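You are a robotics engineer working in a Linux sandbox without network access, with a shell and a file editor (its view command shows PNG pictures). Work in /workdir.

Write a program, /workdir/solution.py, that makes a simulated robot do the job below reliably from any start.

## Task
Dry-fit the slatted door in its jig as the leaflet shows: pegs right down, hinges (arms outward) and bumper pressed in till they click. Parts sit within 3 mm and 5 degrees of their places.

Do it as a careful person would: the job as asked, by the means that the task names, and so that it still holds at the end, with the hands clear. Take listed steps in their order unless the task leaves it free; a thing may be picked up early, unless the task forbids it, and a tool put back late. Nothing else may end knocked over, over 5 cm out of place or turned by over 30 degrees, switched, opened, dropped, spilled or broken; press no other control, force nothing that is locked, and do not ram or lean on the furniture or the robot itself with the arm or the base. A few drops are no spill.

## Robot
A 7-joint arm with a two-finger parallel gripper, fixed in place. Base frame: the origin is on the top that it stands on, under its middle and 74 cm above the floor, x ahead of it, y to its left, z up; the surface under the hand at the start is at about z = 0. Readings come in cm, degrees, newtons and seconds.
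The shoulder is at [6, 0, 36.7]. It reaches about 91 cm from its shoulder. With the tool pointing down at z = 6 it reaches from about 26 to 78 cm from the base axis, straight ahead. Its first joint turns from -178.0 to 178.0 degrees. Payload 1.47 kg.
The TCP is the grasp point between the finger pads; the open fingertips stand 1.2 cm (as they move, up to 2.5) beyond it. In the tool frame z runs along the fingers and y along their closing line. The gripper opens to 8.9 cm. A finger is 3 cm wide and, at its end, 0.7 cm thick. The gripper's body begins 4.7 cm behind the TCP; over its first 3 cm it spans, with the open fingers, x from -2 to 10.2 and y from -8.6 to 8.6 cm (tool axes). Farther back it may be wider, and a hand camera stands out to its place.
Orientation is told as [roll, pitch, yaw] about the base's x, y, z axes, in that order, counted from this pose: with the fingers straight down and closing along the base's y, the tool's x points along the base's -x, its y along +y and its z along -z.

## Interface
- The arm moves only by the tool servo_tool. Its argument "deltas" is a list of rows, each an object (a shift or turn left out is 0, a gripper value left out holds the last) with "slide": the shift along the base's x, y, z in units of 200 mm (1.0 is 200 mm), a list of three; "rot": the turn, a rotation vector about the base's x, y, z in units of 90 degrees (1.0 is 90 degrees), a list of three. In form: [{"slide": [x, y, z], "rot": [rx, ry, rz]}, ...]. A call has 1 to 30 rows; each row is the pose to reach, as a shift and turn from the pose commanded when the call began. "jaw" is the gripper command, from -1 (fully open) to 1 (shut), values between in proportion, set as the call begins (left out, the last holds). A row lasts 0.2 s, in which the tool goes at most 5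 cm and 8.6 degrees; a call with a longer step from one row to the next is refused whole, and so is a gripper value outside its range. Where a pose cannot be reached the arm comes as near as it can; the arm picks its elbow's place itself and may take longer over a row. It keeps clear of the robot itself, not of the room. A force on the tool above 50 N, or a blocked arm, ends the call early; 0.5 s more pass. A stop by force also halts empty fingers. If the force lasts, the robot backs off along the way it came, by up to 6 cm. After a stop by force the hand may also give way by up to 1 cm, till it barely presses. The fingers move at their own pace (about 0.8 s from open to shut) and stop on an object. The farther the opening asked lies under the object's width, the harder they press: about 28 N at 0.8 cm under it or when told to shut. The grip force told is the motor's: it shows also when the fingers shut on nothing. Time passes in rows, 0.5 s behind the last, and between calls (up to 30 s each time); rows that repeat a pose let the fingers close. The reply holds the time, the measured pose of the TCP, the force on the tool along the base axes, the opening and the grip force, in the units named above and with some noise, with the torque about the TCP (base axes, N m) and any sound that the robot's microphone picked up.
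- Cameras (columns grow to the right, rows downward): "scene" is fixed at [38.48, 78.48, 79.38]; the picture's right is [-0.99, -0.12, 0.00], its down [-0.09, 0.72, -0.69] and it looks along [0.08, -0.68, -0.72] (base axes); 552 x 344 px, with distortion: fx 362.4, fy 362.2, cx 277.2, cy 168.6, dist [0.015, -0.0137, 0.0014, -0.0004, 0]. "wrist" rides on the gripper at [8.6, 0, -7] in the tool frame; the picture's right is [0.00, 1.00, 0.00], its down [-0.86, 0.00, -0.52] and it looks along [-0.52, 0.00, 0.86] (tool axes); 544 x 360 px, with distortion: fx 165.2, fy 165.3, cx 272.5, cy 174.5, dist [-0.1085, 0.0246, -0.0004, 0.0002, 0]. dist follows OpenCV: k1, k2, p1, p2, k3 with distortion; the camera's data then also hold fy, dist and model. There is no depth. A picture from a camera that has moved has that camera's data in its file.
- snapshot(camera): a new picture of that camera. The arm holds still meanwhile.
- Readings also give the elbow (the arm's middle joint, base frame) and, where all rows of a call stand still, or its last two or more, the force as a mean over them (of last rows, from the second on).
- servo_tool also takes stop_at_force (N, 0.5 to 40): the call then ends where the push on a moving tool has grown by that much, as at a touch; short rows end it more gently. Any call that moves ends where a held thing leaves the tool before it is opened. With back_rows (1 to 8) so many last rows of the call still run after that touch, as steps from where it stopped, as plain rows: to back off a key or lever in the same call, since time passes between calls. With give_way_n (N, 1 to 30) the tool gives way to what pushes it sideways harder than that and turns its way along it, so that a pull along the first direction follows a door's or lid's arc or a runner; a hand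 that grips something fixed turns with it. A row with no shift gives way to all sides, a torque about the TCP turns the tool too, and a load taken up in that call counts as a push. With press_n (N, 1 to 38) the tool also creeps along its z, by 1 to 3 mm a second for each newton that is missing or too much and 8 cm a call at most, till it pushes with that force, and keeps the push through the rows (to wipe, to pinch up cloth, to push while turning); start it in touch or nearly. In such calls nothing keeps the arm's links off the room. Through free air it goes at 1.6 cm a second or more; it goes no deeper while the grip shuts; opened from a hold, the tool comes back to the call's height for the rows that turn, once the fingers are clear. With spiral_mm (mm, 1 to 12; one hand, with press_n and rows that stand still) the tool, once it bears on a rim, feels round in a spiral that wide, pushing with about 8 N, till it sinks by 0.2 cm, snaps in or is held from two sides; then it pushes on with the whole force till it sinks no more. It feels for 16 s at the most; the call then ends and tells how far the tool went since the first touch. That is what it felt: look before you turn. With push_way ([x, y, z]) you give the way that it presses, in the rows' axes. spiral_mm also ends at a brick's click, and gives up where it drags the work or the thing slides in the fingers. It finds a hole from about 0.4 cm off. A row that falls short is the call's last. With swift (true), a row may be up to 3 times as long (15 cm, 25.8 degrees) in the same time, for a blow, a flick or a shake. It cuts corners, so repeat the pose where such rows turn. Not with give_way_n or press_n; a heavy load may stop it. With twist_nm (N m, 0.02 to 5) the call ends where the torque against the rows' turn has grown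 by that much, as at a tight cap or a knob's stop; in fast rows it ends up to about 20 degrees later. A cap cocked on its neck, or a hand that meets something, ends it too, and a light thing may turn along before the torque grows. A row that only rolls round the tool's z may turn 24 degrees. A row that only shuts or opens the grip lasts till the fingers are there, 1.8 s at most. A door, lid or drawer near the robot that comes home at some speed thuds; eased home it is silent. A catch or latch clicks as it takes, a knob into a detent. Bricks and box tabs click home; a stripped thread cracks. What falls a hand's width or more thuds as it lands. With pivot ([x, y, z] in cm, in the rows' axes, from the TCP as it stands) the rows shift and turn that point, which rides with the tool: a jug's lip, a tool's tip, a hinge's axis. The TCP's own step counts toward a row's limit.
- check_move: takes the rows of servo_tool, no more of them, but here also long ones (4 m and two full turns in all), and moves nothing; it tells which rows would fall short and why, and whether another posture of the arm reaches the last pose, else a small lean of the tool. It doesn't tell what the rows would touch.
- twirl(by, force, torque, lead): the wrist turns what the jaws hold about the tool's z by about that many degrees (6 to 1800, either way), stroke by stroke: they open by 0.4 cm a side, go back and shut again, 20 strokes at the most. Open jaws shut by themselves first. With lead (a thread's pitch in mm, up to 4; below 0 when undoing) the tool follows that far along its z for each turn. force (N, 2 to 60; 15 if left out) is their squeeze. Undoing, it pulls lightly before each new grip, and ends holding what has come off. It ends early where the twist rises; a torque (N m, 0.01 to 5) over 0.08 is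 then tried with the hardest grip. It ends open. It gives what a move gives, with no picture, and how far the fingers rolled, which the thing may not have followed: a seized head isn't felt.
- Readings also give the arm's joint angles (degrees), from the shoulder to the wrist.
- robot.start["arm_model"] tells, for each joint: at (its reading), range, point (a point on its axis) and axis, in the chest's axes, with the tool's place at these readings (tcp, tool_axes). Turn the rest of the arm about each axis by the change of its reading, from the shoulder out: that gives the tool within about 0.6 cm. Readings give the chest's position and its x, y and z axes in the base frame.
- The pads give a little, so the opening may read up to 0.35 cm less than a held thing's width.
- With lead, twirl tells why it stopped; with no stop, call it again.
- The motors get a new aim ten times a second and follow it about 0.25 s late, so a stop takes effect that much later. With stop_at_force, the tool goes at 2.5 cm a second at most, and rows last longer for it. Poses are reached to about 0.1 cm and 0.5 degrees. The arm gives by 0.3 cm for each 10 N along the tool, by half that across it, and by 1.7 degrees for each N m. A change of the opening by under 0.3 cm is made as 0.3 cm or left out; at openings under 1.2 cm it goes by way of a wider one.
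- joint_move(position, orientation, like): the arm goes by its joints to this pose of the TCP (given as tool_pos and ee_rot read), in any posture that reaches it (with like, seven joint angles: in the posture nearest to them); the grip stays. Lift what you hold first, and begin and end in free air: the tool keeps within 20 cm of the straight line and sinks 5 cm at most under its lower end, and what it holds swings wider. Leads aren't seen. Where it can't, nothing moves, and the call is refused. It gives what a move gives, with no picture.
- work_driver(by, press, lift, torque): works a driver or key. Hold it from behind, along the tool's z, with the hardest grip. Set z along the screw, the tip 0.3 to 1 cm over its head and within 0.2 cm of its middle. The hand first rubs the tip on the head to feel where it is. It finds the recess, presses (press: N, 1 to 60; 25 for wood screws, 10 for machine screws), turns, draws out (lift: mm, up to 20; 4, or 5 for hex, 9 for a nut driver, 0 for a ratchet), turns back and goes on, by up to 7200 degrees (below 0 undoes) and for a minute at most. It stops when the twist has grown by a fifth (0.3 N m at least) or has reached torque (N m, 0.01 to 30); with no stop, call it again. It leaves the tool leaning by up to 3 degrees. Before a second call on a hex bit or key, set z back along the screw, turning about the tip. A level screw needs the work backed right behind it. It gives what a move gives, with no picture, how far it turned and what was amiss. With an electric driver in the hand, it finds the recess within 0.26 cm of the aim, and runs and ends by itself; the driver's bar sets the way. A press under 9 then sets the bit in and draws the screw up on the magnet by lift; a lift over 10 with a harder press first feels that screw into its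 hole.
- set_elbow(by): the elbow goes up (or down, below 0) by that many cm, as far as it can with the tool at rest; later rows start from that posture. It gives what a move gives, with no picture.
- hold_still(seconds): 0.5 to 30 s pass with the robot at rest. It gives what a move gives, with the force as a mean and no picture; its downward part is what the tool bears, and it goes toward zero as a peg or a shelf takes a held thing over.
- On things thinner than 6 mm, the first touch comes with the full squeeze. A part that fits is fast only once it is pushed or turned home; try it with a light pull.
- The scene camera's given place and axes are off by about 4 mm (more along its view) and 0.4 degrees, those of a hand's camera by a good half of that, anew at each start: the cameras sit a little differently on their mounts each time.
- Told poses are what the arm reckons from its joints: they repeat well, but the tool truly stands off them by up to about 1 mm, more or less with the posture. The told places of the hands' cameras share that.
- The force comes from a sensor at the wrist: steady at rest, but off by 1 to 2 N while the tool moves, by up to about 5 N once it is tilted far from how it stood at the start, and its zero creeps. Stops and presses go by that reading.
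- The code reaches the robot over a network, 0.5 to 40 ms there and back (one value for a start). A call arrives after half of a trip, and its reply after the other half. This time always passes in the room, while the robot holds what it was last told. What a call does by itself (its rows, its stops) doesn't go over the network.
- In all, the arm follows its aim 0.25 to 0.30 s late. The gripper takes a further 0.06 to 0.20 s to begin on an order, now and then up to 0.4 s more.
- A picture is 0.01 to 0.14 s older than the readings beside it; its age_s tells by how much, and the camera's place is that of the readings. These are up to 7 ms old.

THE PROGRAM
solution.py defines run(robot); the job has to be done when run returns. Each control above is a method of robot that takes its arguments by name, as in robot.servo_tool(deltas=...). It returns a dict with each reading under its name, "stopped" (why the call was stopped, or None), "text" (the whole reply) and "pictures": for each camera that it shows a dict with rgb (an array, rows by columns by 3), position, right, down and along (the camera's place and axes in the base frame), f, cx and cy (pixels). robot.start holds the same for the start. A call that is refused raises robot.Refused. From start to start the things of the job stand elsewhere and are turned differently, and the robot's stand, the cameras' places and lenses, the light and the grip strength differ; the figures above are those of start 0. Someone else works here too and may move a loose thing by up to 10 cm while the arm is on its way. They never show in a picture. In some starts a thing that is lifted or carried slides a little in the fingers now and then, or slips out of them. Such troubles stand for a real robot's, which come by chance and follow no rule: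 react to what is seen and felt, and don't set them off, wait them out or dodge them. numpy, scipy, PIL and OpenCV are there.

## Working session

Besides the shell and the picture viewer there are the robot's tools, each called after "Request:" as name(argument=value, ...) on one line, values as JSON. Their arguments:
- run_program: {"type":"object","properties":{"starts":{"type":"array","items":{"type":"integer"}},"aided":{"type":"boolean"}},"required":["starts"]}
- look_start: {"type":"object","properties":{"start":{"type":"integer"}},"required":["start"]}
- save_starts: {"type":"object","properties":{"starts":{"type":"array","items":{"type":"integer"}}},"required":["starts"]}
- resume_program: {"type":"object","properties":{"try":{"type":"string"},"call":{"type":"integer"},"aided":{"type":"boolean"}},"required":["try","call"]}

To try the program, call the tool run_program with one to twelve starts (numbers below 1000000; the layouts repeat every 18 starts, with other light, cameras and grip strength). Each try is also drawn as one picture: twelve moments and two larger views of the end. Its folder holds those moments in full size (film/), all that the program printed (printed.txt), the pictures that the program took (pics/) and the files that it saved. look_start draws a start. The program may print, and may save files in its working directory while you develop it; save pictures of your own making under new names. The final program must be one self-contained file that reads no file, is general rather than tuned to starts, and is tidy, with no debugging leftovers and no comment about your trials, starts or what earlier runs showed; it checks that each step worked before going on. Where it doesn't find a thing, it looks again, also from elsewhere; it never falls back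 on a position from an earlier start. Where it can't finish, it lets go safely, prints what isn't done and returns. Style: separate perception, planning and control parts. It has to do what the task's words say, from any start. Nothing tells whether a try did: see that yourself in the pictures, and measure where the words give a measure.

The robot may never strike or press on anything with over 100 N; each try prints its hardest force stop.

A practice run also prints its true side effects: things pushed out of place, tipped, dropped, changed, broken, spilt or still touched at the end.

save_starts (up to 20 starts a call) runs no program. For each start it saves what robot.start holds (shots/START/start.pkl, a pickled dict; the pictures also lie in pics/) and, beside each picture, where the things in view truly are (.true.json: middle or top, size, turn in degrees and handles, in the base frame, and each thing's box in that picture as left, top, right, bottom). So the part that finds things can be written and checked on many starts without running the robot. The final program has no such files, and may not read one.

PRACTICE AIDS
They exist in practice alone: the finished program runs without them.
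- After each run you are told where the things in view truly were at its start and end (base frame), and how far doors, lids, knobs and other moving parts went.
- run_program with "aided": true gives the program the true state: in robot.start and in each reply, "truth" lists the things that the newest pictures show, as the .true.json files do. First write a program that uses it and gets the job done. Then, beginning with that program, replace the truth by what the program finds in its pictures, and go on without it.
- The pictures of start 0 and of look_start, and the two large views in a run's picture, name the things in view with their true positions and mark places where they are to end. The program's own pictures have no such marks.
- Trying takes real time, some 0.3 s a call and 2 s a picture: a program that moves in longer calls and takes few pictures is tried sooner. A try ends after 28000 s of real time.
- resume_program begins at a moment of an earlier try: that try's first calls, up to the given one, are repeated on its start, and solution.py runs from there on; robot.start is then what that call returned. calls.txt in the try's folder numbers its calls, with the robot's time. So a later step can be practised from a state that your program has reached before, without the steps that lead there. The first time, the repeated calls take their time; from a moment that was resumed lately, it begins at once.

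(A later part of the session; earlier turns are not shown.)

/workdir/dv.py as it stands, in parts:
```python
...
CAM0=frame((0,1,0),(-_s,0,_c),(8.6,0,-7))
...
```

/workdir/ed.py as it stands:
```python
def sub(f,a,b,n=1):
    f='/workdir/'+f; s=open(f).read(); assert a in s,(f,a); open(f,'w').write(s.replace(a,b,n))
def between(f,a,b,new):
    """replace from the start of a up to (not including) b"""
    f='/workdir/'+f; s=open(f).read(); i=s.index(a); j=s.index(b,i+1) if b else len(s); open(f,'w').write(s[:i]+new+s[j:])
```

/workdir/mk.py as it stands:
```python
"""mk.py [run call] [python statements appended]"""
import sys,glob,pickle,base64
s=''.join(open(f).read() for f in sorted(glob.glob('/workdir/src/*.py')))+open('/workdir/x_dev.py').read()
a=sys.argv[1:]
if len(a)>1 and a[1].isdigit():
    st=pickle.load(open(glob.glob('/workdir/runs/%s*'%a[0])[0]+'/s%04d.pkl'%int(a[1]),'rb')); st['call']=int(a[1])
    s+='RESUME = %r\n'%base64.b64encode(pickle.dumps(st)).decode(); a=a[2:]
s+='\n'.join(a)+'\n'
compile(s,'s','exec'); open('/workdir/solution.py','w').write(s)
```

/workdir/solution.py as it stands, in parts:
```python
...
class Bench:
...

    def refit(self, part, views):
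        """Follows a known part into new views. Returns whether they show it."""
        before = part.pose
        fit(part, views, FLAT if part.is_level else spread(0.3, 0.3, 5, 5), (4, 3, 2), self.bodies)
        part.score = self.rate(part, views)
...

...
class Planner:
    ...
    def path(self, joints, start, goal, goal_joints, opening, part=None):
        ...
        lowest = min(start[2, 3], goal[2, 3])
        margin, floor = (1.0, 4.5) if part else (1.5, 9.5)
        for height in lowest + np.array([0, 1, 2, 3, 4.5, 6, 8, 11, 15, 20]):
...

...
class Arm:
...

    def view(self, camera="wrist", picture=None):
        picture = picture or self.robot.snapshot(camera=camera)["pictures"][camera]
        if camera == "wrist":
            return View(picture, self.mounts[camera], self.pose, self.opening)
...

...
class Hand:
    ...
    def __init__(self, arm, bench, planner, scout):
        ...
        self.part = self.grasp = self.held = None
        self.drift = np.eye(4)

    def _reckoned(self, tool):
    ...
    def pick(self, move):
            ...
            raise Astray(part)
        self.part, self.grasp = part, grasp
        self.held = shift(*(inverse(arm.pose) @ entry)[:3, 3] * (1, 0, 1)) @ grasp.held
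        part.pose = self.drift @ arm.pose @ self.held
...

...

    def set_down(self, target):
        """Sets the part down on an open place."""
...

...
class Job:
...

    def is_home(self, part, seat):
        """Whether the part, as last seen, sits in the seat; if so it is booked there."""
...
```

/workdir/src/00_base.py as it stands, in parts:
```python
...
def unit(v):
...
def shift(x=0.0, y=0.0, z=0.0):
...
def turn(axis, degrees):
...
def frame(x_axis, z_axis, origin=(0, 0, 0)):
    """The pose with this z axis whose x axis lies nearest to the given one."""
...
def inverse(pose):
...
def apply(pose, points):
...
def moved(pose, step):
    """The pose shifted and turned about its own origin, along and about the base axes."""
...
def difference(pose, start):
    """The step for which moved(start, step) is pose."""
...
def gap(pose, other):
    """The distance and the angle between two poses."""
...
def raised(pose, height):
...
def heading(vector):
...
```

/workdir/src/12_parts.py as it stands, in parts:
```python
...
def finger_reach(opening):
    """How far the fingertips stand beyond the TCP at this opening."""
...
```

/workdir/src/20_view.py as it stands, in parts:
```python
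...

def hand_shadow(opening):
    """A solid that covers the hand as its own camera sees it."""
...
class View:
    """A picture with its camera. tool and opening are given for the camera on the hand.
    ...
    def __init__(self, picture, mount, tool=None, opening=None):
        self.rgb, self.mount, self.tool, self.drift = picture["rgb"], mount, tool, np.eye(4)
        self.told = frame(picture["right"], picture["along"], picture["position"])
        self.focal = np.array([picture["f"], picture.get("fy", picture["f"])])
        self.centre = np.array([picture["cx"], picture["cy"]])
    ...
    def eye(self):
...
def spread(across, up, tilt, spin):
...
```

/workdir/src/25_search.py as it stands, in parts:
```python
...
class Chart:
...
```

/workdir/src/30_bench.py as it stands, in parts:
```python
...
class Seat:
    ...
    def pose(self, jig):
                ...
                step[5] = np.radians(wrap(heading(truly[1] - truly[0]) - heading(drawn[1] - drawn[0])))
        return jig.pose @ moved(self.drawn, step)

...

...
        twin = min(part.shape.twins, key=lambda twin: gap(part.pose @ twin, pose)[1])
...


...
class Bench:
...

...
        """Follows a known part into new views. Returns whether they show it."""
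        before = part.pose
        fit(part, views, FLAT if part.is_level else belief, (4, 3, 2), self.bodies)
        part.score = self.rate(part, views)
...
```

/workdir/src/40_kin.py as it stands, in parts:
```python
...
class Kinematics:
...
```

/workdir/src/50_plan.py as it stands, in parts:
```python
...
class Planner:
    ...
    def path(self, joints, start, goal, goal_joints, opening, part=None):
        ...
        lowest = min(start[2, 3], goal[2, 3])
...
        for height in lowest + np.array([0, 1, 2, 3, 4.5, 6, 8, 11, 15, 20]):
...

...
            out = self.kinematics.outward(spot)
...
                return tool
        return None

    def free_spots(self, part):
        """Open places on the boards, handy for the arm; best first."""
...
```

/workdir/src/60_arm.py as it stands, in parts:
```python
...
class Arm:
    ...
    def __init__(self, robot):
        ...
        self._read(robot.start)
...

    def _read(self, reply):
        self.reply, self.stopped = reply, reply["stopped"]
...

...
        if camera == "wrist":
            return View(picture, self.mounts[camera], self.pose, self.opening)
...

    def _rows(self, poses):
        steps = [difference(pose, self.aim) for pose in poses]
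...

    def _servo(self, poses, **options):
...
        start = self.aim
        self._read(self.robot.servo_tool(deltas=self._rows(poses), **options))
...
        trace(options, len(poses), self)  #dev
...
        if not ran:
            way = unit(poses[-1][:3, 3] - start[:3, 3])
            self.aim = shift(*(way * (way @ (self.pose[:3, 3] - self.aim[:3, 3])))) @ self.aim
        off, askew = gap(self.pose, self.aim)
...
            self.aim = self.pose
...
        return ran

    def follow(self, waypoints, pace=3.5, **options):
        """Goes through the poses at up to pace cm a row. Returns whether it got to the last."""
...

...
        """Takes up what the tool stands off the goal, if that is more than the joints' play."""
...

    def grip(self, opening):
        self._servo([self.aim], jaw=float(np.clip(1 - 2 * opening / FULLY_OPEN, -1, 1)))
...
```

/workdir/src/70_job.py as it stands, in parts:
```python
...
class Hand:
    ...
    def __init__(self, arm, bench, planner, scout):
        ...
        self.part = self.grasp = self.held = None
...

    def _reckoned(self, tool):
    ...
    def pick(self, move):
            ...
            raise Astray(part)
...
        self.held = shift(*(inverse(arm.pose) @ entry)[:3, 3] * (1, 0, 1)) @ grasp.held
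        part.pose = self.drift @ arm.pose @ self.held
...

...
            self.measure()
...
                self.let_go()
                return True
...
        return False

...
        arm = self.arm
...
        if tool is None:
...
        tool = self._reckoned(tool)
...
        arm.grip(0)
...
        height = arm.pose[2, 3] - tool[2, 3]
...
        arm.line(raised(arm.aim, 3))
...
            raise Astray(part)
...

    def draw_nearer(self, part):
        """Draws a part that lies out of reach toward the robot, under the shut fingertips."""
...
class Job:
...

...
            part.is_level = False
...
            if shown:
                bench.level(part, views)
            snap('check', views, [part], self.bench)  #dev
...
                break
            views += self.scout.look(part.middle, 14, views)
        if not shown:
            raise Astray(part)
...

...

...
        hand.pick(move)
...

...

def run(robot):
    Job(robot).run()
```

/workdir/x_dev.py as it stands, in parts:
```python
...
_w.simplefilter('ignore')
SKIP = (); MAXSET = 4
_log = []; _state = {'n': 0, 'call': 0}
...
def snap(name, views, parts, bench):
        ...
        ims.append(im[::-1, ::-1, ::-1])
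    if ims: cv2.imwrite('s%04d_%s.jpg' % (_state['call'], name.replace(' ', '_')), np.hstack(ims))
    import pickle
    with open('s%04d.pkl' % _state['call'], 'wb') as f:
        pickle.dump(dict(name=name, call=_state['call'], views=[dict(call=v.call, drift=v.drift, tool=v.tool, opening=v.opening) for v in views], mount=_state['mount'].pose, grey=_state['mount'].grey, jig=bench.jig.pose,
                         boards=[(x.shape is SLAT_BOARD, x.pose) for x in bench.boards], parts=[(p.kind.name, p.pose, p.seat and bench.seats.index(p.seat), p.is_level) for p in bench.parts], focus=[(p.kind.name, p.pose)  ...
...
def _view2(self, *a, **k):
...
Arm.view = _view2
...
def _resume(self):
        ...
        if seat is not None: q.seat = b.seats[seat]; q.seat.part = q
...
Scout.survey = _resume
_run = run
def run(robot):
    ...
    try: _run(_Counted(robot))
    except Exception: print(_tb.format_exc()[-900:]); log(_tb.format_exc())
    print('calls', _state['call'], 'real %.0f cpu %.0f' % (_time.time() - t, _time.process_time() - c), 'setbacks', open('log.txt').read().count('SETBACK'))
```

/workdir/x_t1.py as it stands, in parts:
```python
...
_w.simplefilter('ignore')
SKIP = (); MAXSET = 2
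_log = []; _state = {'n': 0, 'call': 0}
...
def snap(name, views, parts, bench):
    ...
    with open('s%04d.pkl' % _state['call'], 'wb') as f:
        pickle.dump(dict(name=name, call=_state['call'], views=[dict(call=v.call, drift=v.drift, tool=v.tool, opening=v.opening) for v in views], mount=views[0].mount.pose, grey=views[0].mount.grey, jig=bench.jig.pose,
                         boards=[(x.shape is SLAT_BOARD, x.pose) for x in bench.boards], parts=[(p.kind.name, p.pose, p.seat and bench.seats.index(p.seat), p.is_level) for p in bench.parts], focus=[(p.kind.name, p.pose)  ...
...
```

```bash
cd /workdir && python3 - <<'EOF'
from ed import *
between('src/60_arm.py','    def _servo(','    def follow(','''    def _servo(self, poses, **options):
        """Runs up to 30 rows, and keeps track of the aim that the robot holds. Returns whether they all ran."""
        start = self.aim
        self._read(self.robot.servo_tool(deltas=self._rows(poses), **options))
        self.aim, load = poses[-1], np.linalg.norm(self.force - self.rest)
        trace(options, len(poses), self)  #dev
        ran = not self.stopped and gap(self.pose, self.aim)[0] < 1.6 + 0.05 * load
        if not ran:
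            way = unit(poses[-1][:3, 3] - start[:3, 3])
            self.aim = shift(*(way * (way @ (self.pose[:3, 3] - self.aim[:3, 3])))) @ self.aim
        off, askew = gap(self.pose, self.aim)
        if (not ran or load < 3) and (off > 0.3 or askew > 1.2):
            self.aim = self.pose
        elif ran and load < 3:
            step = difference(self.pose, self.aim)
            self.aim = moved(self.aim, 0.6 * np.r_[step[:3] * (off > 0.13), step[3:] * (askew > 0.7)])
        return ran

''')
sub('src/60_arm.py','''        self.aim = self.pose

    def _read''','''        self.aim, self.rest = self.pose, self.force

    def _read''')
sub('src/60_arm.py','''    def view(self, camera="wrist", picture=None):
        picture = picture or self.robot.snapshot(camera=camera)["pictures"][camera]
''','''    def view(self, camera="wrist"):
        """A new picture. The hand is in free air meanwhile, so the force then counts as none."""
        self._read(self.robot.snapshot(camera=camera))
        picture, self.rest = self.reply["pictures"][camera], self.force
''')
between('src/60_arm.py','    def trim(','    def grip(','''    def trim(self, goal):
        """Takes up what the tool stands off the goal, if that is more than the joints' play."""
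        if gap(self.pose, goal)[0] > 0.1:
            self._servo([shift(*0.6 * (goal - self.pose)[:3, 3]) @ self.aim])

''')
between('src/70_job.py','    def set_down(','    def draw_nearer(','''    def place(self, target, entry=0.0):
        """Brings the part to the target, feeling for the way in from the height entry, and lets go of it.
        Returns whether it did; if the part does not go in, it stays in the hand."""
        arm, play = self.arm, 0.4 if self.part.kind.is_small else 0.25
        self.carry(target, entry + 0.9)
        for width in (2.5, 4, 6):
            self.measure()
            above = self.lower(target, 8 if entry else 4)
            if entry and play < above < entry + 1.2:
                above -= arm.press(10, spiral_mm=width)
                log('  spiral %.2f' % above, arm.force, arm.stopped)  #dev
            if above < play or not entry:
                self.let_go()
                return True
            arm.line(raised(arm.aim, max(entry + 0.9 - above, 0.8)), 0.5)
        return False

    def press_in(self, part, pose):
        """Pushes on the part's top with the shut fingertips: a peg right down, the others till they click.
        Returns whether it is home."""
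        arm = self.arm
        top = apply(pose, (-0.1 * (part.kind is HINGES), 0, part.shape.high[2]))
        tool = self.planner.prod(top, arm.aim, part)
        if tool is None:
            raise Setback(f"the {part.kind.name} cannot be pressed")
        tool = self._reckoned(tool)
        if gap(arm.aim, tool)[0] > 8 or gap(arm.aim, tool)[1] > 20:
            self.scout.travel(raised(tool, 3))
        arm.grip(0)
        arm.line(raised(tool, max(part.place[2] - pose[2, 3], 0) + 0.9))
        touched = arm.feel(raised(tool, -0.5), 4, 0.15)
        height = arm.pose[2, 3] - tool[2, 3]
        log('  top at %.2f' % height, touched)  #dev
        if touched and (part.kind is PEGS or height < 0.6):
            height = arm.push(10 if part.kind is PEGS else 46) - tool[2, 3]
        arm.line(raised(arm.aim, 3))
        if not touched or height > 0.6:
            raise Astray(part)
        return height < 0.3 if part.kind is PEGS else arm.sounds[self.heard:][-1:] in (["snap"], ["click"])

''')
sub('src/70_job.py','''        self.drift = np.eye(4)
''','''        self.drift, self.heard = np.eye(4), 0
''')
sub('src/70_job.py','''        self.part, self.grasp = part, grasp
''','''        self.part, self.grasp, self.heard = part, grasp, len(arm.sounds)
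''')
between('src/70_job.py','    def is_home(','def run(robot)','''    def sees_home(self, part, seat):
        """Looks at the part, from a second side if need be. Returns whether it sits in the seat."""
        bench, views = self.bench, [self.scout.view()]
        for _ in range(2):
            part.is_level = False
            shown = bench.refit(part, views, spread(0.3, 0.15, 1.5, 2))
            if shown:
                bench.level(part, views)
            snap('check', views, [part], self.bench)  #dev
            log('  home?', part.kind.name, '%.2f' % part.score, part.is_level, ps(inverse(seat.pose(bench.jig)) @ part.pose), '%.2f' % part.shape.apart(part.pose, seat.pose(bench.jig)))  #dev
            if shown and seat.holds(part, bench.jig) and (part.is_level or part.kind.is_small) or len(views) > 1:
                break
            views += self.scout.look(part.middle, 14, views)
        if not shown:
            raise Astray(part)
        return seat.holds(part, bench.jig)

    def finish(self, part, seat):
        """Makes sure that a part in its seat is home, and books it there."""
        if part.shape.is_round or self.sees_home(part, seat):
            if not part.kind.is_small or self.hand.press_in(part, seat.pose(self.bench.jig)):
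                seat.book(part, self.bench.jig)
                log('DONE', self.bench.seats.index(seat), part.kind.name, self.arm.reply['time'])  #dev
                snap('done', [], [], self.bench)  #dev

    def fit(self, move, seat):
        """Takes a part to its seat. If it does not go in, it is put back, and the seat is looked at."""
        hand, kind = self.hand, seat.kind
        log('MOVE', kind.name, '%.2f' % move.cost, ps(inverse(self.bench.jig.pose) @ move.stance @ move.grasp.entry))  #dev
        hand.pick(move)
        if hand.place(move.target, kind.entry):
            move.part.pose = move.target
            return self.finish(move.part, seat)
        hand.place(move.stance)
        if self.bench.missing(kind):
            self.scout.inspect(kind, move.target[:3, 3], 3)
        raise Astray(move.part)

    def make_handy(self, part, seat):
        """Brings a part that cannot be taken to its seat as it lies into a better position."""
        hand, planner = self.hand, self.planner
        if not part.kind.is_small:
            hand.draw_nearer(part)
            self.scout.find_again(part, 12)
            return
        part = self.scout.find_again(part, 3)
        if not part or planner.into_seat(part, seat):
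            return
        move = planner.stand_up(part) or planner.lay_out(part)
        if not move:
            raise Setback(f"there is no way to take the {part.kind.name}")
        log('TURN', part.kind.name, '%.2f' % move.cost, ps(inverse(self.bench.jig.pose) @ move.stance @ move.grasp.entry), ps(inverse(self.bench.jig.pose) @ move.target @ inverse(move.grasp.held)))  #dev
        hand.pick(move)
        hand.place(move.target)
        self.scout.find_again(part, 4)

    def advance(self, seat):
        """Does the next thing that filling the seat takes."""
        bench = self.bench
        if not bench.loose(seat.kind):
            self.scout.search(seat.kind)
        goal = seat.pose(bench.jig)[:3, 3]
        parts = sorted(bench.loose(seat.kind), key=lambda part: np.linalg.norm(part.place - goal))
        if seat.holds(parts[0], bench.jig):
            return self.finish(parts[0], seat)
        for part in parts:
            move = self.planner.into_seat(part, seat)
            if move:
                return self.fit(move, seat)
        self.make_handy(parts[0], seat)

    def recover(self, setback):
        """Lets go of what is held, and looks for the part that went astray."""
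        part = getattr(setback, "part", None) or self.hand.part
        if self.hand.part:
            self.hand.let_go()
        if part in self.bench.parts:
            self.scout.find_again(part, 12)

    def fill(self, seat):
        for _ in range(8):
            try:
                self.advance(seat)
            except Setback as setback:
                log('SETBACK', setback)  #dev
                self.recover(setback)
            if seat.part:
                return True
        return False

    def run(self):
        self.scout.survey()
        for seat in self.bench.seats:
            if self.bench.seats.index(seat) in SKIP: continue  #dev
            if not seat.part and not self.fill(seat):
                print(f"Not done: a {seat.kind.name} and what follows it.")
                break
        self.arm.line(raised(self.arm.aim, 10))


''')
sub('src/30_bench.py','''        return jig.pose @ moved(self.drawn, step)
''','''        return jig.pose @ moved(self.drawn, step)

    def holds(self, part, jig):
        """Whether the part, as last seen, sits here. A small one may still stand proud."""
        pose = self.pose(jig)
        if not self.kind.is_small:
            return part.shape.apart(part.pose, pose) < 0.28
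        spun = abs(np.degrees(difference(part.pose, pose)[5]))
        return part.shape.apart(part.pose, pose) < 0.7 and (part.shape.is_round or spun < 3.5)

    def book(self, part, jig):
        pose = self.pose(jig)
        twin = min(part.shape.twins, key=lambda twin: gap(part.pose @ twin, pose)[1])
        part.pose, part.seat, self.part = pose if self.kind.is_small else part.pose @ twin, self, part
''')
sub('src/30_bench.py','''    def refit(self, part, views):''','''    def refit(self, part, views, belief=spread(0.3, 0.3, 5, 5)):''')
sub('src/30_bench.py','FLAT if part.is_level else spread(0.3, 0.3, 5, 5)','FLAT if part.is_level else belief')
sub('src/50_plan.py','''    def free_spots(''','''    def prod(self, spot, now, part):
        """The tool's pose for pressing the shut fingertips straight down on a spot of the part."""
        for pitch, spin in itertools.product((0, 10, 20), (0, 90, -90, 180, 45, -45, 135, -135)):
            tool = tool_pose(spot, heading(np.cross(Z, now[:3, 1])) + 180 + spin) @ shift(z=-finger_reach(0))
            out = self.kinematics.outward(spot)
            tool = shift(*spot) @ turn(np.cross(Z, out), pitch) @ shift(*-spot) @ tool
            if self.bench.room(apply(tool, hand_points(0)), [part]).min() > 0.3 and self.posture(tool) is not None:
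                return tool
        return None

    def free_spots(''')
sub('src/50_plan.py','margin, floor = (1.0, 4.5) if part else (1.5, 9.5)','margin, floor = (1.0, 6.2 if self.bench.missing(HINGES) else 4.5) if part else (1.5, 9.5)')
sub('x_dev.py',"""    cv2.imwrite('s%04d_%s.jpg'""","""    if ims: cv2.imwrite('s%04d_%s.jpg'""")
sub('x_dev.py',"mount=views[0].mount.pose, grey=views[0].mount.grey","mount=_state['mount'].pose, grey=_state['mount'].grey")
sub('x_dev.py',"v.call = _state['call'];","v.call = _state['call']; _state['mount'] = self.mounts['wrist'];")
sub('x_dev.py',"    _state['call'] = s['call']\n","    _state['call'] = s['call']; _state['mount'] = m\n")
sub('x_dev.py',"MAXSET = 2","MAXSET = 4")
EOF
cat > t21.py <<'EOF'
from st import *
s=pickle.load(open('shots/0/start.pkl','rb')); print([k for k in s])
b,V,F=load('012',418); P=Planner(Kinematics(s),b)
now=tool_pose((50,0,12),30); t=P.prod(apply(F[0].pose,(-.1,0,5.03)),now,F[0]); print(ps(now),ps(t))
sp=np.array([50.,0,5]); t=shift(*sp)@turn(np.cross(Z,P.kinematics.outward(sp)),20)@shift(*-sp)@tool_pose(sp,0); print(t[:3,2])
EOF
python3 t21.py
```

```text
['stopped', 'text', 'time', 'tool_pos', 'ee_rot', 'contact_force', 'torque', 'grip_width', 'finger_force', 'joint angles', 'elbow', 'chest position', 'chest axes', 'pictures', 'arm_model']
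[50.00 0.00 12.00 | -180.00 0.00 -150.00] [50.50 -5.24 11.04 | -180.00 0.00 -150.00]
[-3.42020134e-01  7.77318487e-05 -9.39692621e-01]
```

```bash
cd /workdir && python3 mk.py && cat > lg.sh <<'EOF'
#!/bin/sh
# brief log of a run
for d in /workdir/runs/$1*; do echo "== $d"; grep -v "  push \|last look\|gripped\|in hand\|lowered\|top at\|  home?\| MOVE\|^[0-9]*    \|elbow" $d/log.txt | cut -c1-${2:-190} | awk '/DONE/{printf "%s:%s@%s ", $3,$1,$NF; n=1; next} {if(n)print ""; n=0; print}'; echo; done
EOF
chmod +x lg.sh
```

```text
(no output)
```

Request:
run_program(starts=[19,20])

```text
start 19: the program ran to its end; ended at 2 s after 3 calls; force stops 0; side effects: none; picture: runs/017_start19/film.png
truly, at the start (base frame, cm): door jig middle [52.3, 4.2, 1.4], turned 135.0 degrees; hinge stile middle [72.4, -16.1, 2.1], turned 135.0 degrees; bumper stile middle [66.7, -10.4, 2.1], turned 135.0 degrees; half-lap rail middle [76.4, -23.0, 2.1], turned -135.0 degrees; half-lap rail middle [83.9, -29.0, 2.1], turned 39.0 degrees; walnut slat middle [34.3, 14.0, 1.8], turned -132.0 degrees; walnut slat middle [30.5, 17.3, 1.8], turned -132.0 degrees; walnut slat middle [26.8, 20.6, 1.8], turned -132.0 degrees; walnut slat middle [23.0, 23.9, 1.8], turned -132.0 degrees; walnut slat middle [19.3, 27.2, 1.8], turned -132.0 degrees; corner peg middle [42.0, 22.7, 3.0], turned 138.0 degrees; corner peg middle [39.0, 25.4, 3.0], turned 138.0 degrees; corner peg middle [36.0, 28.0, 3.0], turned 138.0 degrees; corner peg middle [33.0, 30.7, 3.0], turned 138.0 degrees; press-in hinge middle [44.6, 29.7, 4.5], turned 138.0 degrees; press-in hinge middle [37.9, 35.7, 4.5], turned 138.0 degrees
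truly, at the end (base frame, cm): door jig middle [52.3, 4.2, 1.4], turned 135.0 degrees; hinge stile middle [72.4, -16.1, 2.1], turned 135.0 degrees; bumper stile middle [66.7, -10.4, 2.1], turned 135.0 degrees; half-lap rail middle [76.4, -23.0, 2.1], turned -135.0 degrees; half-lap rail middle [83.9, -29.0, 2.1], turned 39.0 degrees; walnut slat middle [34.3, 14.0, 1.8], turned -132.0 degrees; walnut slat middle [30.5, 17.3, 1.8], turned -132.0 degrees; walnut slat middle [26.8, 20.6, 1.8], turned -132.0 degrees; walnut slat middle [23.0, 23.9, 1.8], turned -132.0 degrees; walnut slat middle [19.3, 27.2, 1.8], turned -132.0 degrees; corner peg middle [42.0, 22.7, 3.0], turned 138.0 degrees; corner peg middle [39.0, 25.4, 3.0], turned 138.0 degrees; corner peg middle [36.0, 28.0, 3.0], turned 138.0 degrees; corner peg middle [33.0, 30.7, 3.0], turned 138.0 degrees; press-in hinge middle [44.6, 29.7, 4.5], turned 138.0 degrees; press-in hinge middle [37.9, 35.7, 4.5], turned 138.0 degrees
 line 1902, in run
    Job(robot).run()
    ~~~~~~~~~~~~~~^^
  File "solution.py", line 1892, in run
    self.scout.survey()
    ~~~~~~~~~~~~~~~~~^^
  File "solution.py", line 1952, in _resume
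    if RESUME is None: return _survey(self)
                              ~~~~~~~^^^^^^
  File "solution.py", line 1559, in survey
    self.find_jig()
    ~~~~~~~~~~~~~^^
  File "solution.py", line 1549, in find_jig
    view = arm.view("scene")
  File "solution.py", line 1947, in _view2
    v = _view(self, *a, **k); v.call = _state['call']; _state['mount'] = self.mounts['wrist']; v.opening = self.opening; return v
  File "solution.py", line 1374, in view
    self._read(self.robot.snapshot(camera=camera))
    ~~~~~~~~~~^^^^^^^^^^^^^^^^^^^^^^^^^^^^^^^^^^^^
  File "solution.py", line 1365, in _read
    self.pose = shift(*reply["tool_pos"])
                       ~~~~~^^^^^^^^^^^^
KeyError: 'tool_pos'

calls 3 real 2 cpu 0 setbacks 0

start 20: the program ran to its end; ended at 2 s after 3 calls; force stops 0; side effects: none; picture: runs/017_start20/film.png
truly, at the start (base frame, cm): door jig middle [52.3, 11.3, 1.4], turned 135.0 degrees; hinge stile middle [72.4, -8.1, 2.1], turned 135.0 degrees; bumper stile middle [66.8, -2.4, 2.1], turned 135.0 degrees; half-lap rail middle [76.5, -15.0, 2.1], turned -135.0 degrees; half-lap rail middle [85.4, -21.5, 2.0], turned 66.0 degrees; walnut slat middle [33.1, 20.4, 1.8], turned -135.0 degrees; walnut slat middle [29.6, 23.9, 1.8], turned -135.0 degrees; walnut slat middle [26.0, 27.4, 1.8], turned -135.0 degrees; walnut slat middle [22.5, 31.0, 1.8], turned -135.0 degrees; walnut slat middle [19.0, 34.5, 1.8], turned -135.0 degrees; corner peg middle [41.4, 28.6, 3.0], turned 135.0 degrees; corner peg middle [38.5, 31.5, 3.0], turned 135.0 degrees; corner peg middle [35.7, 34.3, 3.0], turned 135.0 degrees; corner peg middle [32.9, 37.1, 3.0], turned 135.0 degrees; press-in hinge middle [53.1, 37.3, 1.9],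 turned 19.0 degrees; press-in hinge middle [38.1, 41.9, 4.5], turned 135.0 degrees
truly, at the end (base frame, cm): door jig middle [52.3, 11.3, 1.4], turned 135.0 degrees; hinge stile middle [72.4, -8.1, 2.1], turned 135.0 degrees; bumper stile middle [66.8, -2.4, 2.1], turned 135.0 degrees; half-lap rail middle [76.5, -15.0, 2.1], turned -135.0 degrees; half-lap rail middle [85.4, -21.5, 2.0], turned 66.0 degrees; walnut slat middle [33.1, 20.4, 1.8], turned -135.0 degrees; walnut slat middle [29.6, 23.9, 1.8], turned -135.0 degrees; walnut slat middle [26.0, 27.4, 1.8], turned -135.0 degrees; walnut slat middle [22.5, 31.0, 1.8], turned -135.0 degrees; walnut slat middle [19.0, 34.5, 1.8], turned -135.0 degrees; corner peg middle [41.4, 28.6, 3.0], turned 135.0 degrees; corner peg middle [38.5, 31.5, 3.0], turned 135.0 degrees; corner peg middle [35.7, 34.3, 3.0], turned 135.0 degrees; corner peg middle [32.9, 37.1, 3.0], turned 135.0 degrees; press-in hinge middle [53.1, 37.3, 1.9], turned 19.0 degrees; press-in hinge middle [38.1, 41.9, 4.5], turned 135.0 degrees
 line 1902, in run
    Job(robot).run()
    ~~~~~~~~~~~~~~^^
  File "solution.py", line 1892, in run
    self.scout.survey()
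    ~~~~~~~~~~~~~~~~~^^
  File "solution.py", line 1952, in _resume
    if RESUME is None: return _survey(self)
                              ~~~~~~~^^^^^^
  File "solution.py", line 1559, in survey
    self.find_jig()
    ~~~~~~~~~~~~~^^
  File "solution.py", line 1549, in find_jig
    view = arm.view("scene")
  File "solution.py", line 1947, in _view2
    v = _view(self, *a, **k); v.call = _state['call']; _state['mount'] = self.mounts['wrist']; v.opening = self.opening; return v
  File "solution.py", line 1374, in view
    self._read(self.robot.snapshot(camera=camera))
    ~~~~~~~~~~^^^^^^^^^^^^^^^^^^^^^^^^^^^^^^^^^^^^
  File "solution.py", line 1365, in _read
    self.pose = shift(*reply["tool_pos"])
                       ~~~~~^^^^^^^^^^^^
KeyError: 'tool_pos'

calls 3 real 2 cpu 0 setbacks 0
```

```bash
cd /workdir; ./lg.sh 017
```

```text
== /workdir/runs/017_start19
3 Traceback (most recent call last):
  File "solution.py", line 1966, in run
  File "solution.py", line 1902, in run
  File "solution.py", line 1892, in run
  File "solution.py", line 1952, in _resume
  File "solution.py", line 1559, in survey
  File "solution.py", line 1549, in find_jig
  File "solution.py", line 1947, in _view2
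  File "solution.py", line 1374, in view
  File "solution.py", line 1365, in _read
KeyError: 'tool_pos'


== /workdir/runs/017_start20
3 Traceback (most recent call last):
  File "solution.py", line 1966, in run
  File "solution.py", line 1902, in run
  File "solution.py", line 1892, in run
  File "solution.py", line 1952, in _resume
  File "solution.py", line 1559, in survey
  File "solution.py", line 1549, in find_jig
  File "solution.py", line 1947, in _view2
  File "solution.py", line 1374, in view
  File "solution.py", line 1365, in _read
KeyError: 'tool_pos'
```

```bash
cd /workdir && python3 - <<'EOF'
from ed import *
between('src/60_arm.py','    def view(self','    def _rows(','''    def view(self, camera="wrist"):
        """A new picture. The hand is in free air meanwhile, so the force then counts as none."""
        picture, self.rest = self.robot.snapshot(camera=camera)["pictures"][camera], self.force
        if camera != "wrist":
            return View(picture, self.mounts[camera])
        self.pose = camera_pose(picture) @ inverse(self.camera)
        return View(picture, self.mounts[camera], self.pose, self.opening)

''')
sub('src/60_arm.py','''        self.aim, self.rest = self.pose, self.force
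''','''        self.aim, self.rest = self.pose, self.force
        self.camera = inverse(self.pose) @ camera_pose(robot.start["pictures"]["wrist"])
''')
sub('src/20_view.py','''        self.told = frame(picture["right"], picture["along"], picture["position"])
''','''        self.told = camera_pose(picture)
''')
sub('src/20_view.py','''def hand_shadow(''','''def camera_pose(picture):
    return frame(picture["right"], picture["along"], picture["position"])


def hand_shadow(''')
sub('x_dev.py','print(_tb.format_exc()[-900:])','print(_tb.format_exc()[-120:])')
EOF
python3 - <<'EOF'
import os; os.chdir('/workdir')
from st import *
for S in (0,1,2,5,20):
    s=pickle.load(open('shots/%d/start.pkl'%S,'rb'))
    class R: start=s
    a=Arm(R); print(ps(a.camera), ps(inverse(CAM0)@a.camera))
EOF
python3 mk.py
```

```text
[8.57 0.01 -7.01 | -31.23 0.04 90.06] [0.01 0.03 0.01 | -0.13 -0.00 0.07]
[8.58 -0.00 -7.02 | -31.07 0.05 90.02] [-0.00 0.03 -0.01 | 0.03 0.03 0.05]
[8.54 -0.03 -6.99 | -31.19 0.07 89.94] [-0.03 0.05 0.04 | -0.09 0.09 -0.01]
[8.57 -0.01 -6.98 | -31.23 -0.08 89.95] [-0.01 0.02 0.03 | -0.13 -0.04 -0.09]
[8.55 -0.02 -6.96 | -31.14 0.01 89.93] [-0.02 0.02 0.06 | -0.04 0.05 -0.05]
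```

Request:
run_program(starts=[19,20])

```text
start 19: the program ran to its end; ended at 853 s after 439 calls; force stops 0; side effects: none; picture: runs/018_start19/film.png
truly, at the start (base frame, cm): door jig middle [52.3, 4.2, 1.4], turned 135.0 degrees; hinge stile middle [72.4, -16.1, 2.1], turned 135.0 degrees; bumper stile middle [66.7, -10.4, 2.1], turned 135.0 degrees; half-lap rail middle [76.4, -23.0, 2.1], turned -135.0 degrees; half-lap rail middle [83.9, -29.0, 2.1], turned 39.0 degrees; walnut slat middle [34.3, 14.0, 1.8], turned -132.0 degrees; walnut slat middle [30.5, 17.3, 1.8], turned -132.0 degrees; walnut slat middle [26.8, 20.6, 1.8], turned -132.0 degrees; walnut slat middle [23.0, 23.9, 1.8], turned -132.0 degrees; walnut slat middle [19.3, 27.2, 1.8], turned -132.0 degrees; corner peg middle [42.0, 22.7, 3.0], turned 138.0 degrees; corner peg middle [39.0, 25.4, 3.0], turned 138.0 degrees; corner peg middle [36.0, 28.0, 3.0], turned 138.0 degrees; corner peg middle [33.0, 30.7, 3.0], turned 138.0 degrees; press-in hinge middle [44.6, 29.7, 4.5], turned 138.0 degrees; press-in hinge middle [37.9, 35.7, 4.5], turned 138.0 degrees
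truly, at the end (base frame, cm): door jig middle [52.3, 4.3, 1.4], turned 135.0 degrees; hinge stile middle [58.9, -2.5, 3.0], turned 135.0 degrees; bumper stile middle [45.5, 11.0, 3.0], turned 135.0 degrees; half-lap rail middle [42.4, -5.4, 3.0], turned 135.0 degrees; half-lap rail middle [62.0, 14.0, 3.0], turned -45.0 degrees; walnut slat middle [58.1, 10.2, 3.3], turned -45.0 degrees; walnut slat middle [55.2, 7.2, 3.3], turned -45.0 degrees; walnut slat middle [52.2, 4.3, 3.3], turned -45.0 degrees; walnut slat middle [49.3, 1.4, 3.3], turned -45.0 degrees; walnut slat middle [46.2, -1.6, 3.3], turned -45.0 degrees; corner peg middle [49.1, -12.2, 3.9], turned 144.0 degrees; corner peg middle [35.8, 1.3, 3.9], turned 150.0 degrees; corner peg middle [68.7, 7.2, 3.9], turned 150.0 degrees; corner peg middle [55.3, 20.7, 3.9], turned 140.0 degrees; press-in hinge middle [53.7, -8.4, 5.9], turned 135.0 degrees; press-in hinge middle [64.8, 2.6, 5.9], turned 136.0 degrees
calls 439 real 1409 cpu 19 setbacks 1

start 20: the program ran to its end; ended at 1128 s after 562 calls; force stops 0; side effects: none; picture: runs/018_start20/film.png
truly, at the start (base frame, cm): door jig middle [52.3, 11.3, 1.4], turned 135.0 degrees; hinge stile middle [72.4, -8.1, 2.1], turned 135.0 degrees; bumper stile middle [66.8, -2.4, 2.1], turned 135.0 degrees; half-lap rail middle [76.5, -15.0, 2.1], turned -135.0 degrees; half-lap rail middle [85.4, -21.5, 2.0], turned 66.0 degrees; walnut slat middle [33.1, 20.4, 1.8], turned -135.0 degrees; walnut slat middle [29.6, 23.9, 1.8], turned -135.0 degrees; walnut slat middle [26.0, 27.4, 1.8], turned -135.0 degrees; walnut slat middle [22.5, 31.0, 1.8], turned -135.0 degrees; walnut slat middle [19.0, 34.5, 1.8], turned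 -135.0 degrees; corner peg middle [41.4, 28.6, 3.0], turned 135.0 degrees; corner peg middle [38.5, 31.5, 3.0], turned 135.0 degrees; corner peg middle [35.7, 34.3, 3.0], turned 135.0 degrees; corner peg middle [32.9, 37.1, 3.0], turned 135.0 degrees; press-in hinge middle [53.1, 37.3, 1.9], turned 19.0 degrees; press-in hinge middle [38.1, 41.9, 4.5], turned 135.0 degrees
truly, at the end (base frame, cm): door jig middle [52.3, 11.3, 1.4], turned 135.0 degrees; hinge stile middle [59.0, 4.6, 3.0], turned 135.0 degrees; bumper stile middle [45.6, 18.1, 3.0], turned 135.0 degrees; half-lap rail middle [42.6, 1.6, 3.0], turned -45.0 degrees; half-lap rail middle [62.0, 21.1, 3.0], turned -45.0 degrees; walnut slat middle [58.3, 17.2, 3.3], turned 135.0 degrees; walnut slat middle [55.4, 14.2, 3.3], turned 135.0 degrees; walnut slat middle [52.3, 11.4, 3.3], turned 135.0 degrees; walnut slat middle [49.4, 8.4, 3.3], turned 135.0 degrees; walnut slat middle [46.5, 5.4, 3.3], turned -45.0 degrees; corner peg middle [55.3, 27.8, 3.9], turned 141.0 degrees; corner peg middle [49.3, -5.1, 3.9], turned 131.0 degrees; corner peg middle [35.9, 8.3, 3.9], turned 135.0 degrees; corner peg middle [68.8, 14.3, 3.9], turned 148.0 degrees; press-in hinge middle [19.9, 31.2, 2.8], turned 66.0 degrees; press-in hinge middle [53.9, -1.3, 5.9], turned 135.0 degrees
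oo many setbacks')
                             ^^^^^^^^^^^^^^^^^^^^^^^^^^^^^^^^^^^^^^^
RuntimeError: too many setbacks

calls 562 real 1378 cpu 75 setbacks 6
```

```bash
cd /workdir; ./lg.sh 018
```

```text
== /workdir/runs/018_start19
34 stock hinge stile 0.76(-28.6,0.2,2.1 T1) 0.00(-20.6,0.2,2.1 T1) 0.00(-28.6,-4.0,2.1 T1) 0.00(-20.6,-4.0,2.1 T1) 0.00(-28.6,4.4,2.1 T1) 0.00(-20.6,4.3,2.1 T2)
34 stock bumper stile 0.61(-20.6,0.2,2.1 T1) 0.30(-20.6,-4.0,2.1 T1) 0.29(-20.6,4.3,2.1 T2) 0.23(-20.6,-8.2,2.1 T1) 0.19(-36.8,-1.0,2.2 T5) 0.00(-36.6,5.7,2.0 T1)
34 stock rail 0.82(-45.9,1.2,2.1 T0) 0.79(-36.4,2.3,2.1 T0) 0.33(-36.4,5.3,2.1 T0) 0.32(-45.6,4.2,2.0 T0) 0.32(-36.4,-0.7,2.1 T0) 0.18(-40.2,1.5,2.1 T0) 0.16(-36.5,-7.0,2.1 T0)
34 stock slat 0.65(39.6,7.0,1.7 T2) 0.61(24.6,6.2,1.7 T3) 0.59(34.5,6.7,1.8 T1) 0.57(29.6,6.4,1.8 T1) 0.54(19.5,5.9,1.6 T3) 0.35(29.9,1.2,1.8 T0) 0.20(24.9,1.2,1.8 T2)
34 jig [52.26 4.32 -0.01 | 0.0 -0.0 135.1] mount [0.09 -0.06 -0.03 | -0.3 0.2 0.1] ['[30.02 -0.70 -0.03 | -0.0 0.2 3.4]', '[-38.09 0.16 0.01 | 0.0 0.0 0.2]']
0:49@112.2 1:64@142.9 
77   spiral -0.30 [ 0.75 -1.21  6.2 ] None
97   spiral 0.50 [-1.64  1.38  4.97] stopped in row 5: it sank and bears again, or is held from two sides; the commanded pose is now the measured one
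103   spiral -0.08 [-1.54 -0.25  5.49] stopped in row 5: it sank and bears again, or is held from two sides; the commanded pose is now the measured one
2:107@245.2 
112 dragged [67.52 -24.72 5.84 | 180.0 -32.8 -22.3] [82.08 -30.59 5.84 | 180.0 -32.0 -22.2] [ 2.4 -1.5  5.3] None
118 inspect rail 0.77(-31.6,7.3,2.1 T0) 0.28(-31.2,10.2,2.1 T0) 0.26(-30.8,7.1,2.0 T7) 0.24(-32.9,7.4,2.0 T5) 0.22(-32.2,3.0,2.1 T0) 0.22(-32.8,7.6,2.0 T5)
129   spiral -0.00 [-2.15 -1.24  5.52] stopped in row 5: it sank and bears again, or is held from two sides; the commanded pose is now the measured one
3:133@301.8 
146   spiral 0.01 [-1.92  0.39  4.95] stopped in row 5: it sank and bears again, or is held from two sides; the commanded pose is now the measured one
4:158@339.9 
170   spiral 0.01 [-1.63  0.63  3.74] stopped in row 5: it sank and bears again, or is held from two sides; the commanded pose is now the measured one
5:180@374.4 
193   spiral 0.06 [-1.9  -0.18  4.75] stopped in row 5: it sank and bears again, or is held from two sides; the commanded pose is now the measured one
6:207@418.1 7:231@456.4 
242   spiral -0.04 [-2.25 -0.45  6.6 ] stopped in row 5: it sank and bears again, or is held from two sides; the commanded pose is now the measured one
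260   spiral 0.46 [-1.24 -0.45  5.49] stopped in row 5: it sank and bears again, or is held from two sides; the commanded pose is now the measured one
266   spiral -0.27 [-1.35 -1.23  6.52] stopped in row 5: it sank and bears again, or is held from two sides; the commanded pose is now the measured one
8:273@533.7 
276 SETBACK the slat is not as it was seen
281 inspect slat 0.63(21.6,6.1,1.7 T5) 0.28(21.7,-1.7,1.8 T2) 0.16(22.7,6.3,1.9 T0) 0.10(21.1,12.5,1.5 T4) 0.09(22.5,4.1,1.8 T2)
292   spiral 0.01 [-1.51 -0.4   5.75] stopped in row 5: it sank and bears again, or is held from two sides; the commanded pose is now the measured one
9:299@582.8 
311   spiral -0.03 [-1.73 -0.66  6.83] stopped in row 5: it sank and bears again, or is held from two sides; the commanded pose is now the measured one
10:319@630.9 
331   spiral -0.04 [-0.67 -0.35  6.58] stopped in row 5: it sank and bears again, or is held from two sides; the commanded pose is now the measured one
11:335@667.9 
347   spiral -0.08 [-1.55 -0.37  6.75] stopped in row 5: it sank and bears again, or is held from two sides; the commanded pose is now the measured one
12:355@718.7 
369   spiral 0.13 [-1.49  0.17  5.94] stopped in row 5: it sank and bears again, or is held from two sides; the commanded pose is now the measured one
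13:383@765.1 
397   spiral 0.15 [-1.86  0.57  6.01] stopped in row 5: it sank and bears again, or is held from two sides; the commanded pose is now the measured one
14:414@813.8 15:438@851.0 
== /workdir/runs/018_start20
34 stock hinge stile 0.79(-27.9,-0.5,2.1 T0) 0.00(-19.9,-0.5,2.1 T0) 0.00(-27.9,3.6,2.1 T1) 0.00(-27.9,-4.8,2.1 T1) 0.00(-19.9,-4.8,2.2 T1) 0.00(-19.9,3.6,2.1 T1)
34 stock bumper stile 0.67(-19.9,-0.5,2.1 T0) 0.32(-19.9,3.6,2.1 T1) 0.29(-19.9,-4.8,2.2 T1) 0.23(-19.9,-8.9,2.2 T1) 0.17(-35.4,5.5,2.2 T4) 0.00(-35.5,-1.8,2.0 T2)
34 stock rail 0.80(-35.7,1.4,2.1 T0) 0.67(-46.5,-0.5,1.9 T14) 0.33(-35.7,-1.6,2.1 T0) 0.24(-35.7,7.8,2.1 T0) 0.19(-35.7,-8.7,2.1 T0) 0.18(-44.8,-5.2,2.1 T13) 0.15(-35.7,-5.4,2.1 T0)
34 stock slat 0.66(35.0,7.2,1.7 T1) 0.64(25.0,7.3,1.7 T1) 0.64(39.9,7.2,1.9 T1) 0.62(30.0,7.3,1.7 T0) 0.61(20.1,7.2,1.8 T1) 0.30(20.0,1.4,1.8 T2) 0.21(25.0,1.6,1.7 T1) 0.20(40.0,9.0,1.7 T2) 
34 stock hinge 0.49(18.0,-18.9,1.9 T79) 0.25(20.0,-23.2,1.9 T103) 0.20(16.4,-23.2,2.0 T101) 0.18(16.0,-15.6,2.1 T109) 0.16(24.2,-23.2,2.0 T101) 0.15(31.2,-21.9,1.8 T102)
34 stock bumper 0.56(39.5,-20.8,0.7 T91) 0.11(15.3,11.1,1.0 T1) 0.10(29.5,-2.0,2.1 T89) 0.09(27.4,11.1,2.4 T6) 0.07(15.4,-15.7,0.7 T88) 0.06(31.5,-8.3,3.2 T91)
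34 jig [52.36 11.31 -0.08 | -0.1 -0.1 134.9] mount [-0.05 0.10 -0.17 | -0.3 0.2 -0.3] ['[30.03 0.05 -0.07 | 0.0 0.1 0.1]', '[-37.40 -0.47 0.04 | -0.0 0.0 -0.2]']
0:49@108.6 1:64@137.9 2:78@163.8 
83 dragged [70.38 -17.28 5.89 | 180.0 -32.5 -14.9] [85.73 -21.44 5.79 | 179.9 -32.4 -15.0] [ 2.3 -1.1  4.8] None
89 inspect rail 0.83(-33.5,7.4,2.0 T0) 0.38(-33.4,10.3,2.0 T0) 0.32(-33.5,4.4,2.0 T0) 0.28(-34.6,7.3,2.0 T10) 0.24(-32.2,7.4,2.0 T6) 0.24(-32.5,7.3,2.1 T7)
3:104@223.0 
112 SETBACK the peg slipped out
123 inspect peg 0.55(1.9,5.0,3.0 T90) 0.21(2.0,4.6,3.0 T91) 0.20(2.0,4.6,3.1 T94) 0.17(2.4,5.2,4.4 T8) 0.11(9.6,13.7,3.8 T0) 0.11(1.0,4.0,4.0 T6)
4:147@308.0 5:168@343.1 6:195@387.2 
203 inspect peg 0.51(1.9,5.0,3.0 T89) 0.20(1.9,4.6,3.0 T91) 0.18(2.1,5.0,4.3 T4) 0.14(1.9,4.7,3.1 T86) 0.10(3.3,3.9,3.0 T89) 0.10(0.5,4.8,4.5 T4)
203 TURN peg 4.43 [3.35 5.34 5.67 | -179.9 29.2 13.3] [-27.78 7.82 4.58 | 179.8 -60.1 165.2]
221 travel trouble False None [ -21.   87.   71.   28.  107.  -83. -129.] [-11.  41.   0. 100.   0.  39.  34.]
229 inspect peg 0.63(-30.2,8.5,2.9 T0) 0.15(-30.4,8.5,1.5 T94) 0.13(-30.5,7.3,1.5 T93) 0.12(-30.7,7.6,1.7 T89) 0.12(-31.1,8.4,1.7 T93) 0.11(-29.2,8.3,1.7 T93)
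7:255@513.9 8:270@538.3 9:284@565.3 10:298@590.3 11:312@616.7 
324   spiral -0.04 [-0.93 -0.11  6.67] stopped in row 5: it sank and bears again, or is held from two sides; the commanded pose is now the measured one
12:328@647.7 13:357@692.6 
364 inspect hinge 0.52(17.9,-18.9,1.7 T81) 0.40(17.9,-19.0,1.7 T83) 0.30(17.7,-19.1,1.9 T80) 0.28(17.7,-19.7,1.9 T103) 0.27(17.4,-19.5,2.0 T85) 0.26(18.4,-19.0,1.9 T98)
364 TURN hinge 1.49 [16.67 -18.28 3.58 | -159.2 8.9 -52.9] [36.50 10.42 4.53 | 180.0 3.1 -68.8]
383 travel trouble False None [ 52.  -5.  28. 168.   8.  16.  88.] [ 78.   3.   0. 167.   0.  10.  93.]
386 travel trouble False None [ 39.  -4.  42. 168.  11.  16.  85.] [ 78.   3.   0. 167.   0.  10.  93.]
389 travel trouble False None [ 41.  -4.  39. 168.   9.  16.  87.] [ 78.   3.   0. 167.   0.  10.  93.]
391 SETBACK the arm did not get there
403 stock hinge 0.53(36.9,9.1,2.7 T86) 0.31(20.1,-23.3,1.9 T98) 0.29(24.6,-23.2,1.6 T96) 0.24(27.7,-23.9,2.0 T84) 0.19(31.0,-22.6,1.9 T108) 0.09(16.3,-12.6,3.2 T107)
410 inspect hinge 0.52(37.0,9.0,2.7 T88) 0.34(37.0,8.9,2.9 T85) 0.32(37.1,8.7,2.3 T105) 0.31(37.5,9.0,2.8 T100) 0.30(36.9,8.8,3.2 T82) 0.27(37.2,9.0,3.3 T86)
410 TURN hinge 1.39 [36.47 10.45 4.07 | 179.3 2.4 -69.0] [36.49 10.44 4.13 | 180.0 3.1 -68.8]
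429 travel trouble False None [ 38.  -8.  39. 168.  16.  19.  48.] [ 78.   3.   0. 167.   0.  10.  93.]
432 travel trouble False None [ 39.  -5.  42. 168.  12.  16.  85.] [ 78.   3.   0. 167.   0.  10.  93.]
435 travel trouble False None [ 40.  -5.  41. 168.  11.  16.  86.] [ 78.   3.   0. 167.   0.  10.  93.]
437 SETBACK the arm did not get there
449 stock hinge 0.53(37.0,8.9,2.7 T86) 0.32(20.1,-23.3,1.9 T100) 0.30(24.5,-23.2,1.7 T96) 0.23(27.6,-23.9,2.0 T86) 0.19(47.6,-23.6,2.3 T82) 0.19(30.9,-22.4,2.0 T109)
456 inspect hinge 0.53(37.0,8.9,2.7 T88) 0.33(37.1,8.6,2.2 T105) 0.31(37.5,8.9,2.8 T101) 0.30(37.0,8.8,3.1 T83) 0.29(37.2,9.0,3.0 T78) 0.26(37.0,8.9,2.9 T108)
456 TURN hinge 1.39 [36.48 10.33 4.05 | -179.4 1.9 -68.8] [36.49 10.44 4.13 | 180.0 3.1 -68.8]
478 inspect hinge 0.58(37.0,8.9,2.6 T88) 0.33(37.5,9.1,3.1 T96) 0.31(37.2,8.9,3.2 T89) 0.30(36.6,8.6,2.8 T101) 0.30(36.8,8.7,3.2 T88) 0.27(36.8,8.7,3.1 T78)
484 inspect hinge 0.51(37.0,8.9,2.7 T87) 0.38(37.0,8.9,2.7 T85) 0.30(36.5,8.5,2.9 T101) 0.29(37.1,8.8,2.9 T81) 0.28(37.6,9.0,2.9 T100) 0.28(37.0,8.6,2.0 T107)
484 TURN hinge 1.38 [36.27 10.89 4.46 | 179.7 -11.9 -69.6] [36.27 11.00 4.48 | 180.0 -11.9 -68.8]
502 travel trouble False None [ 73.  -4.   0. 168.  -1.  16.  58.] [ 78.   3.   0. 167.   0.  10.  93.]
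505 travel trouble False None [ 19.  -7.  65. 167.  21.  17.  78.] [ 78.   3.   0. 167.   0.  10.  93.]
508 travel trouble False None [ 39.  -5.  42. 168.  11.  16.  85.] [ 78.   3.   0. 167.   0.  10.  93.]
510 SETBACK the arm did not get there
522 stock hinge 0.50(37.0,9.1,2.7 T86) 0.32(20.1,-23.3,1.9 T99) 0.31(24.5,-23.2,1.7 T95) 0.24(28.4,-23.6,2.2 T85) 0.17(48.1,-24.1,2.0 T82) 0.16(31.5,-22.1,2.1 T111)
529 inspect hinge 0.51(37.0,9.1,2.6 T87) 0.32(37.1,8.7,2.3 T105) 0.28(37.2,9.0,3.1 T80) 0.25(36.8,8.8,3.2 T107) 0.25(37.0,9.0,3.3 T84) 0.25(37.5,9.1,2.8 T102)
529 TURN hinge 1.38 [36.24 11.02 4.42 | -179.4 -11.8 -68.8] [36.27 11.00 4.48 | 180.0 -11.9 -68.8]
550 inspect hinge 0.59(37.0,9.0,2.7 T88) 0.35(37.0,8.9,2.8 T82) 0.31(37.0,9.0,3.2 T81) 0.30(36.8,8.8,3.1 T88) 0.29(36.6,8.6,2.8 T101) 0.28(37.4,8.9,3.0 T101)
556 inspect hinge 0.56(36.9,9.0,2.7 T88) 0.34(36.9,9.0,2.8 T82) 0.32(37.0,8.9,3.0 T84) 0.29(37.0,8.6,2.1 T107) 0.28(37.2,9.0,3.1 T99) 0.27(36.7,8.8,3.0 T108)
556 TURN hinge 1.39 [36.43 10.40 4.08 | 179.5 1.9 -69.7] [36.49 10.44 4.13 | 180.0 3.1 -68.8]
562 SETBACK the hinge is not as it was seen
562 Traceback (most recent call last):
  File "solution.py", line 1888, in fill
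  File "solution.py", line 1875, in advance
  File "solution.py", line 1858, in make_handy
  File "solution.py", line 1671, in pick
<run_path>.Astray: the hinge is not as it was seen

During handling of the above exception, another exception occurred:

Traceback (most recent call last):
  File "solution.py", line 1971, in run
  File "solution.py", line 1907, in run
  File "solution.py", line 1900, in run
  File "solution.py", line 1890, in fill
  File "solution.py", line 1917, in log
RuntimeError: too many setbacks
```

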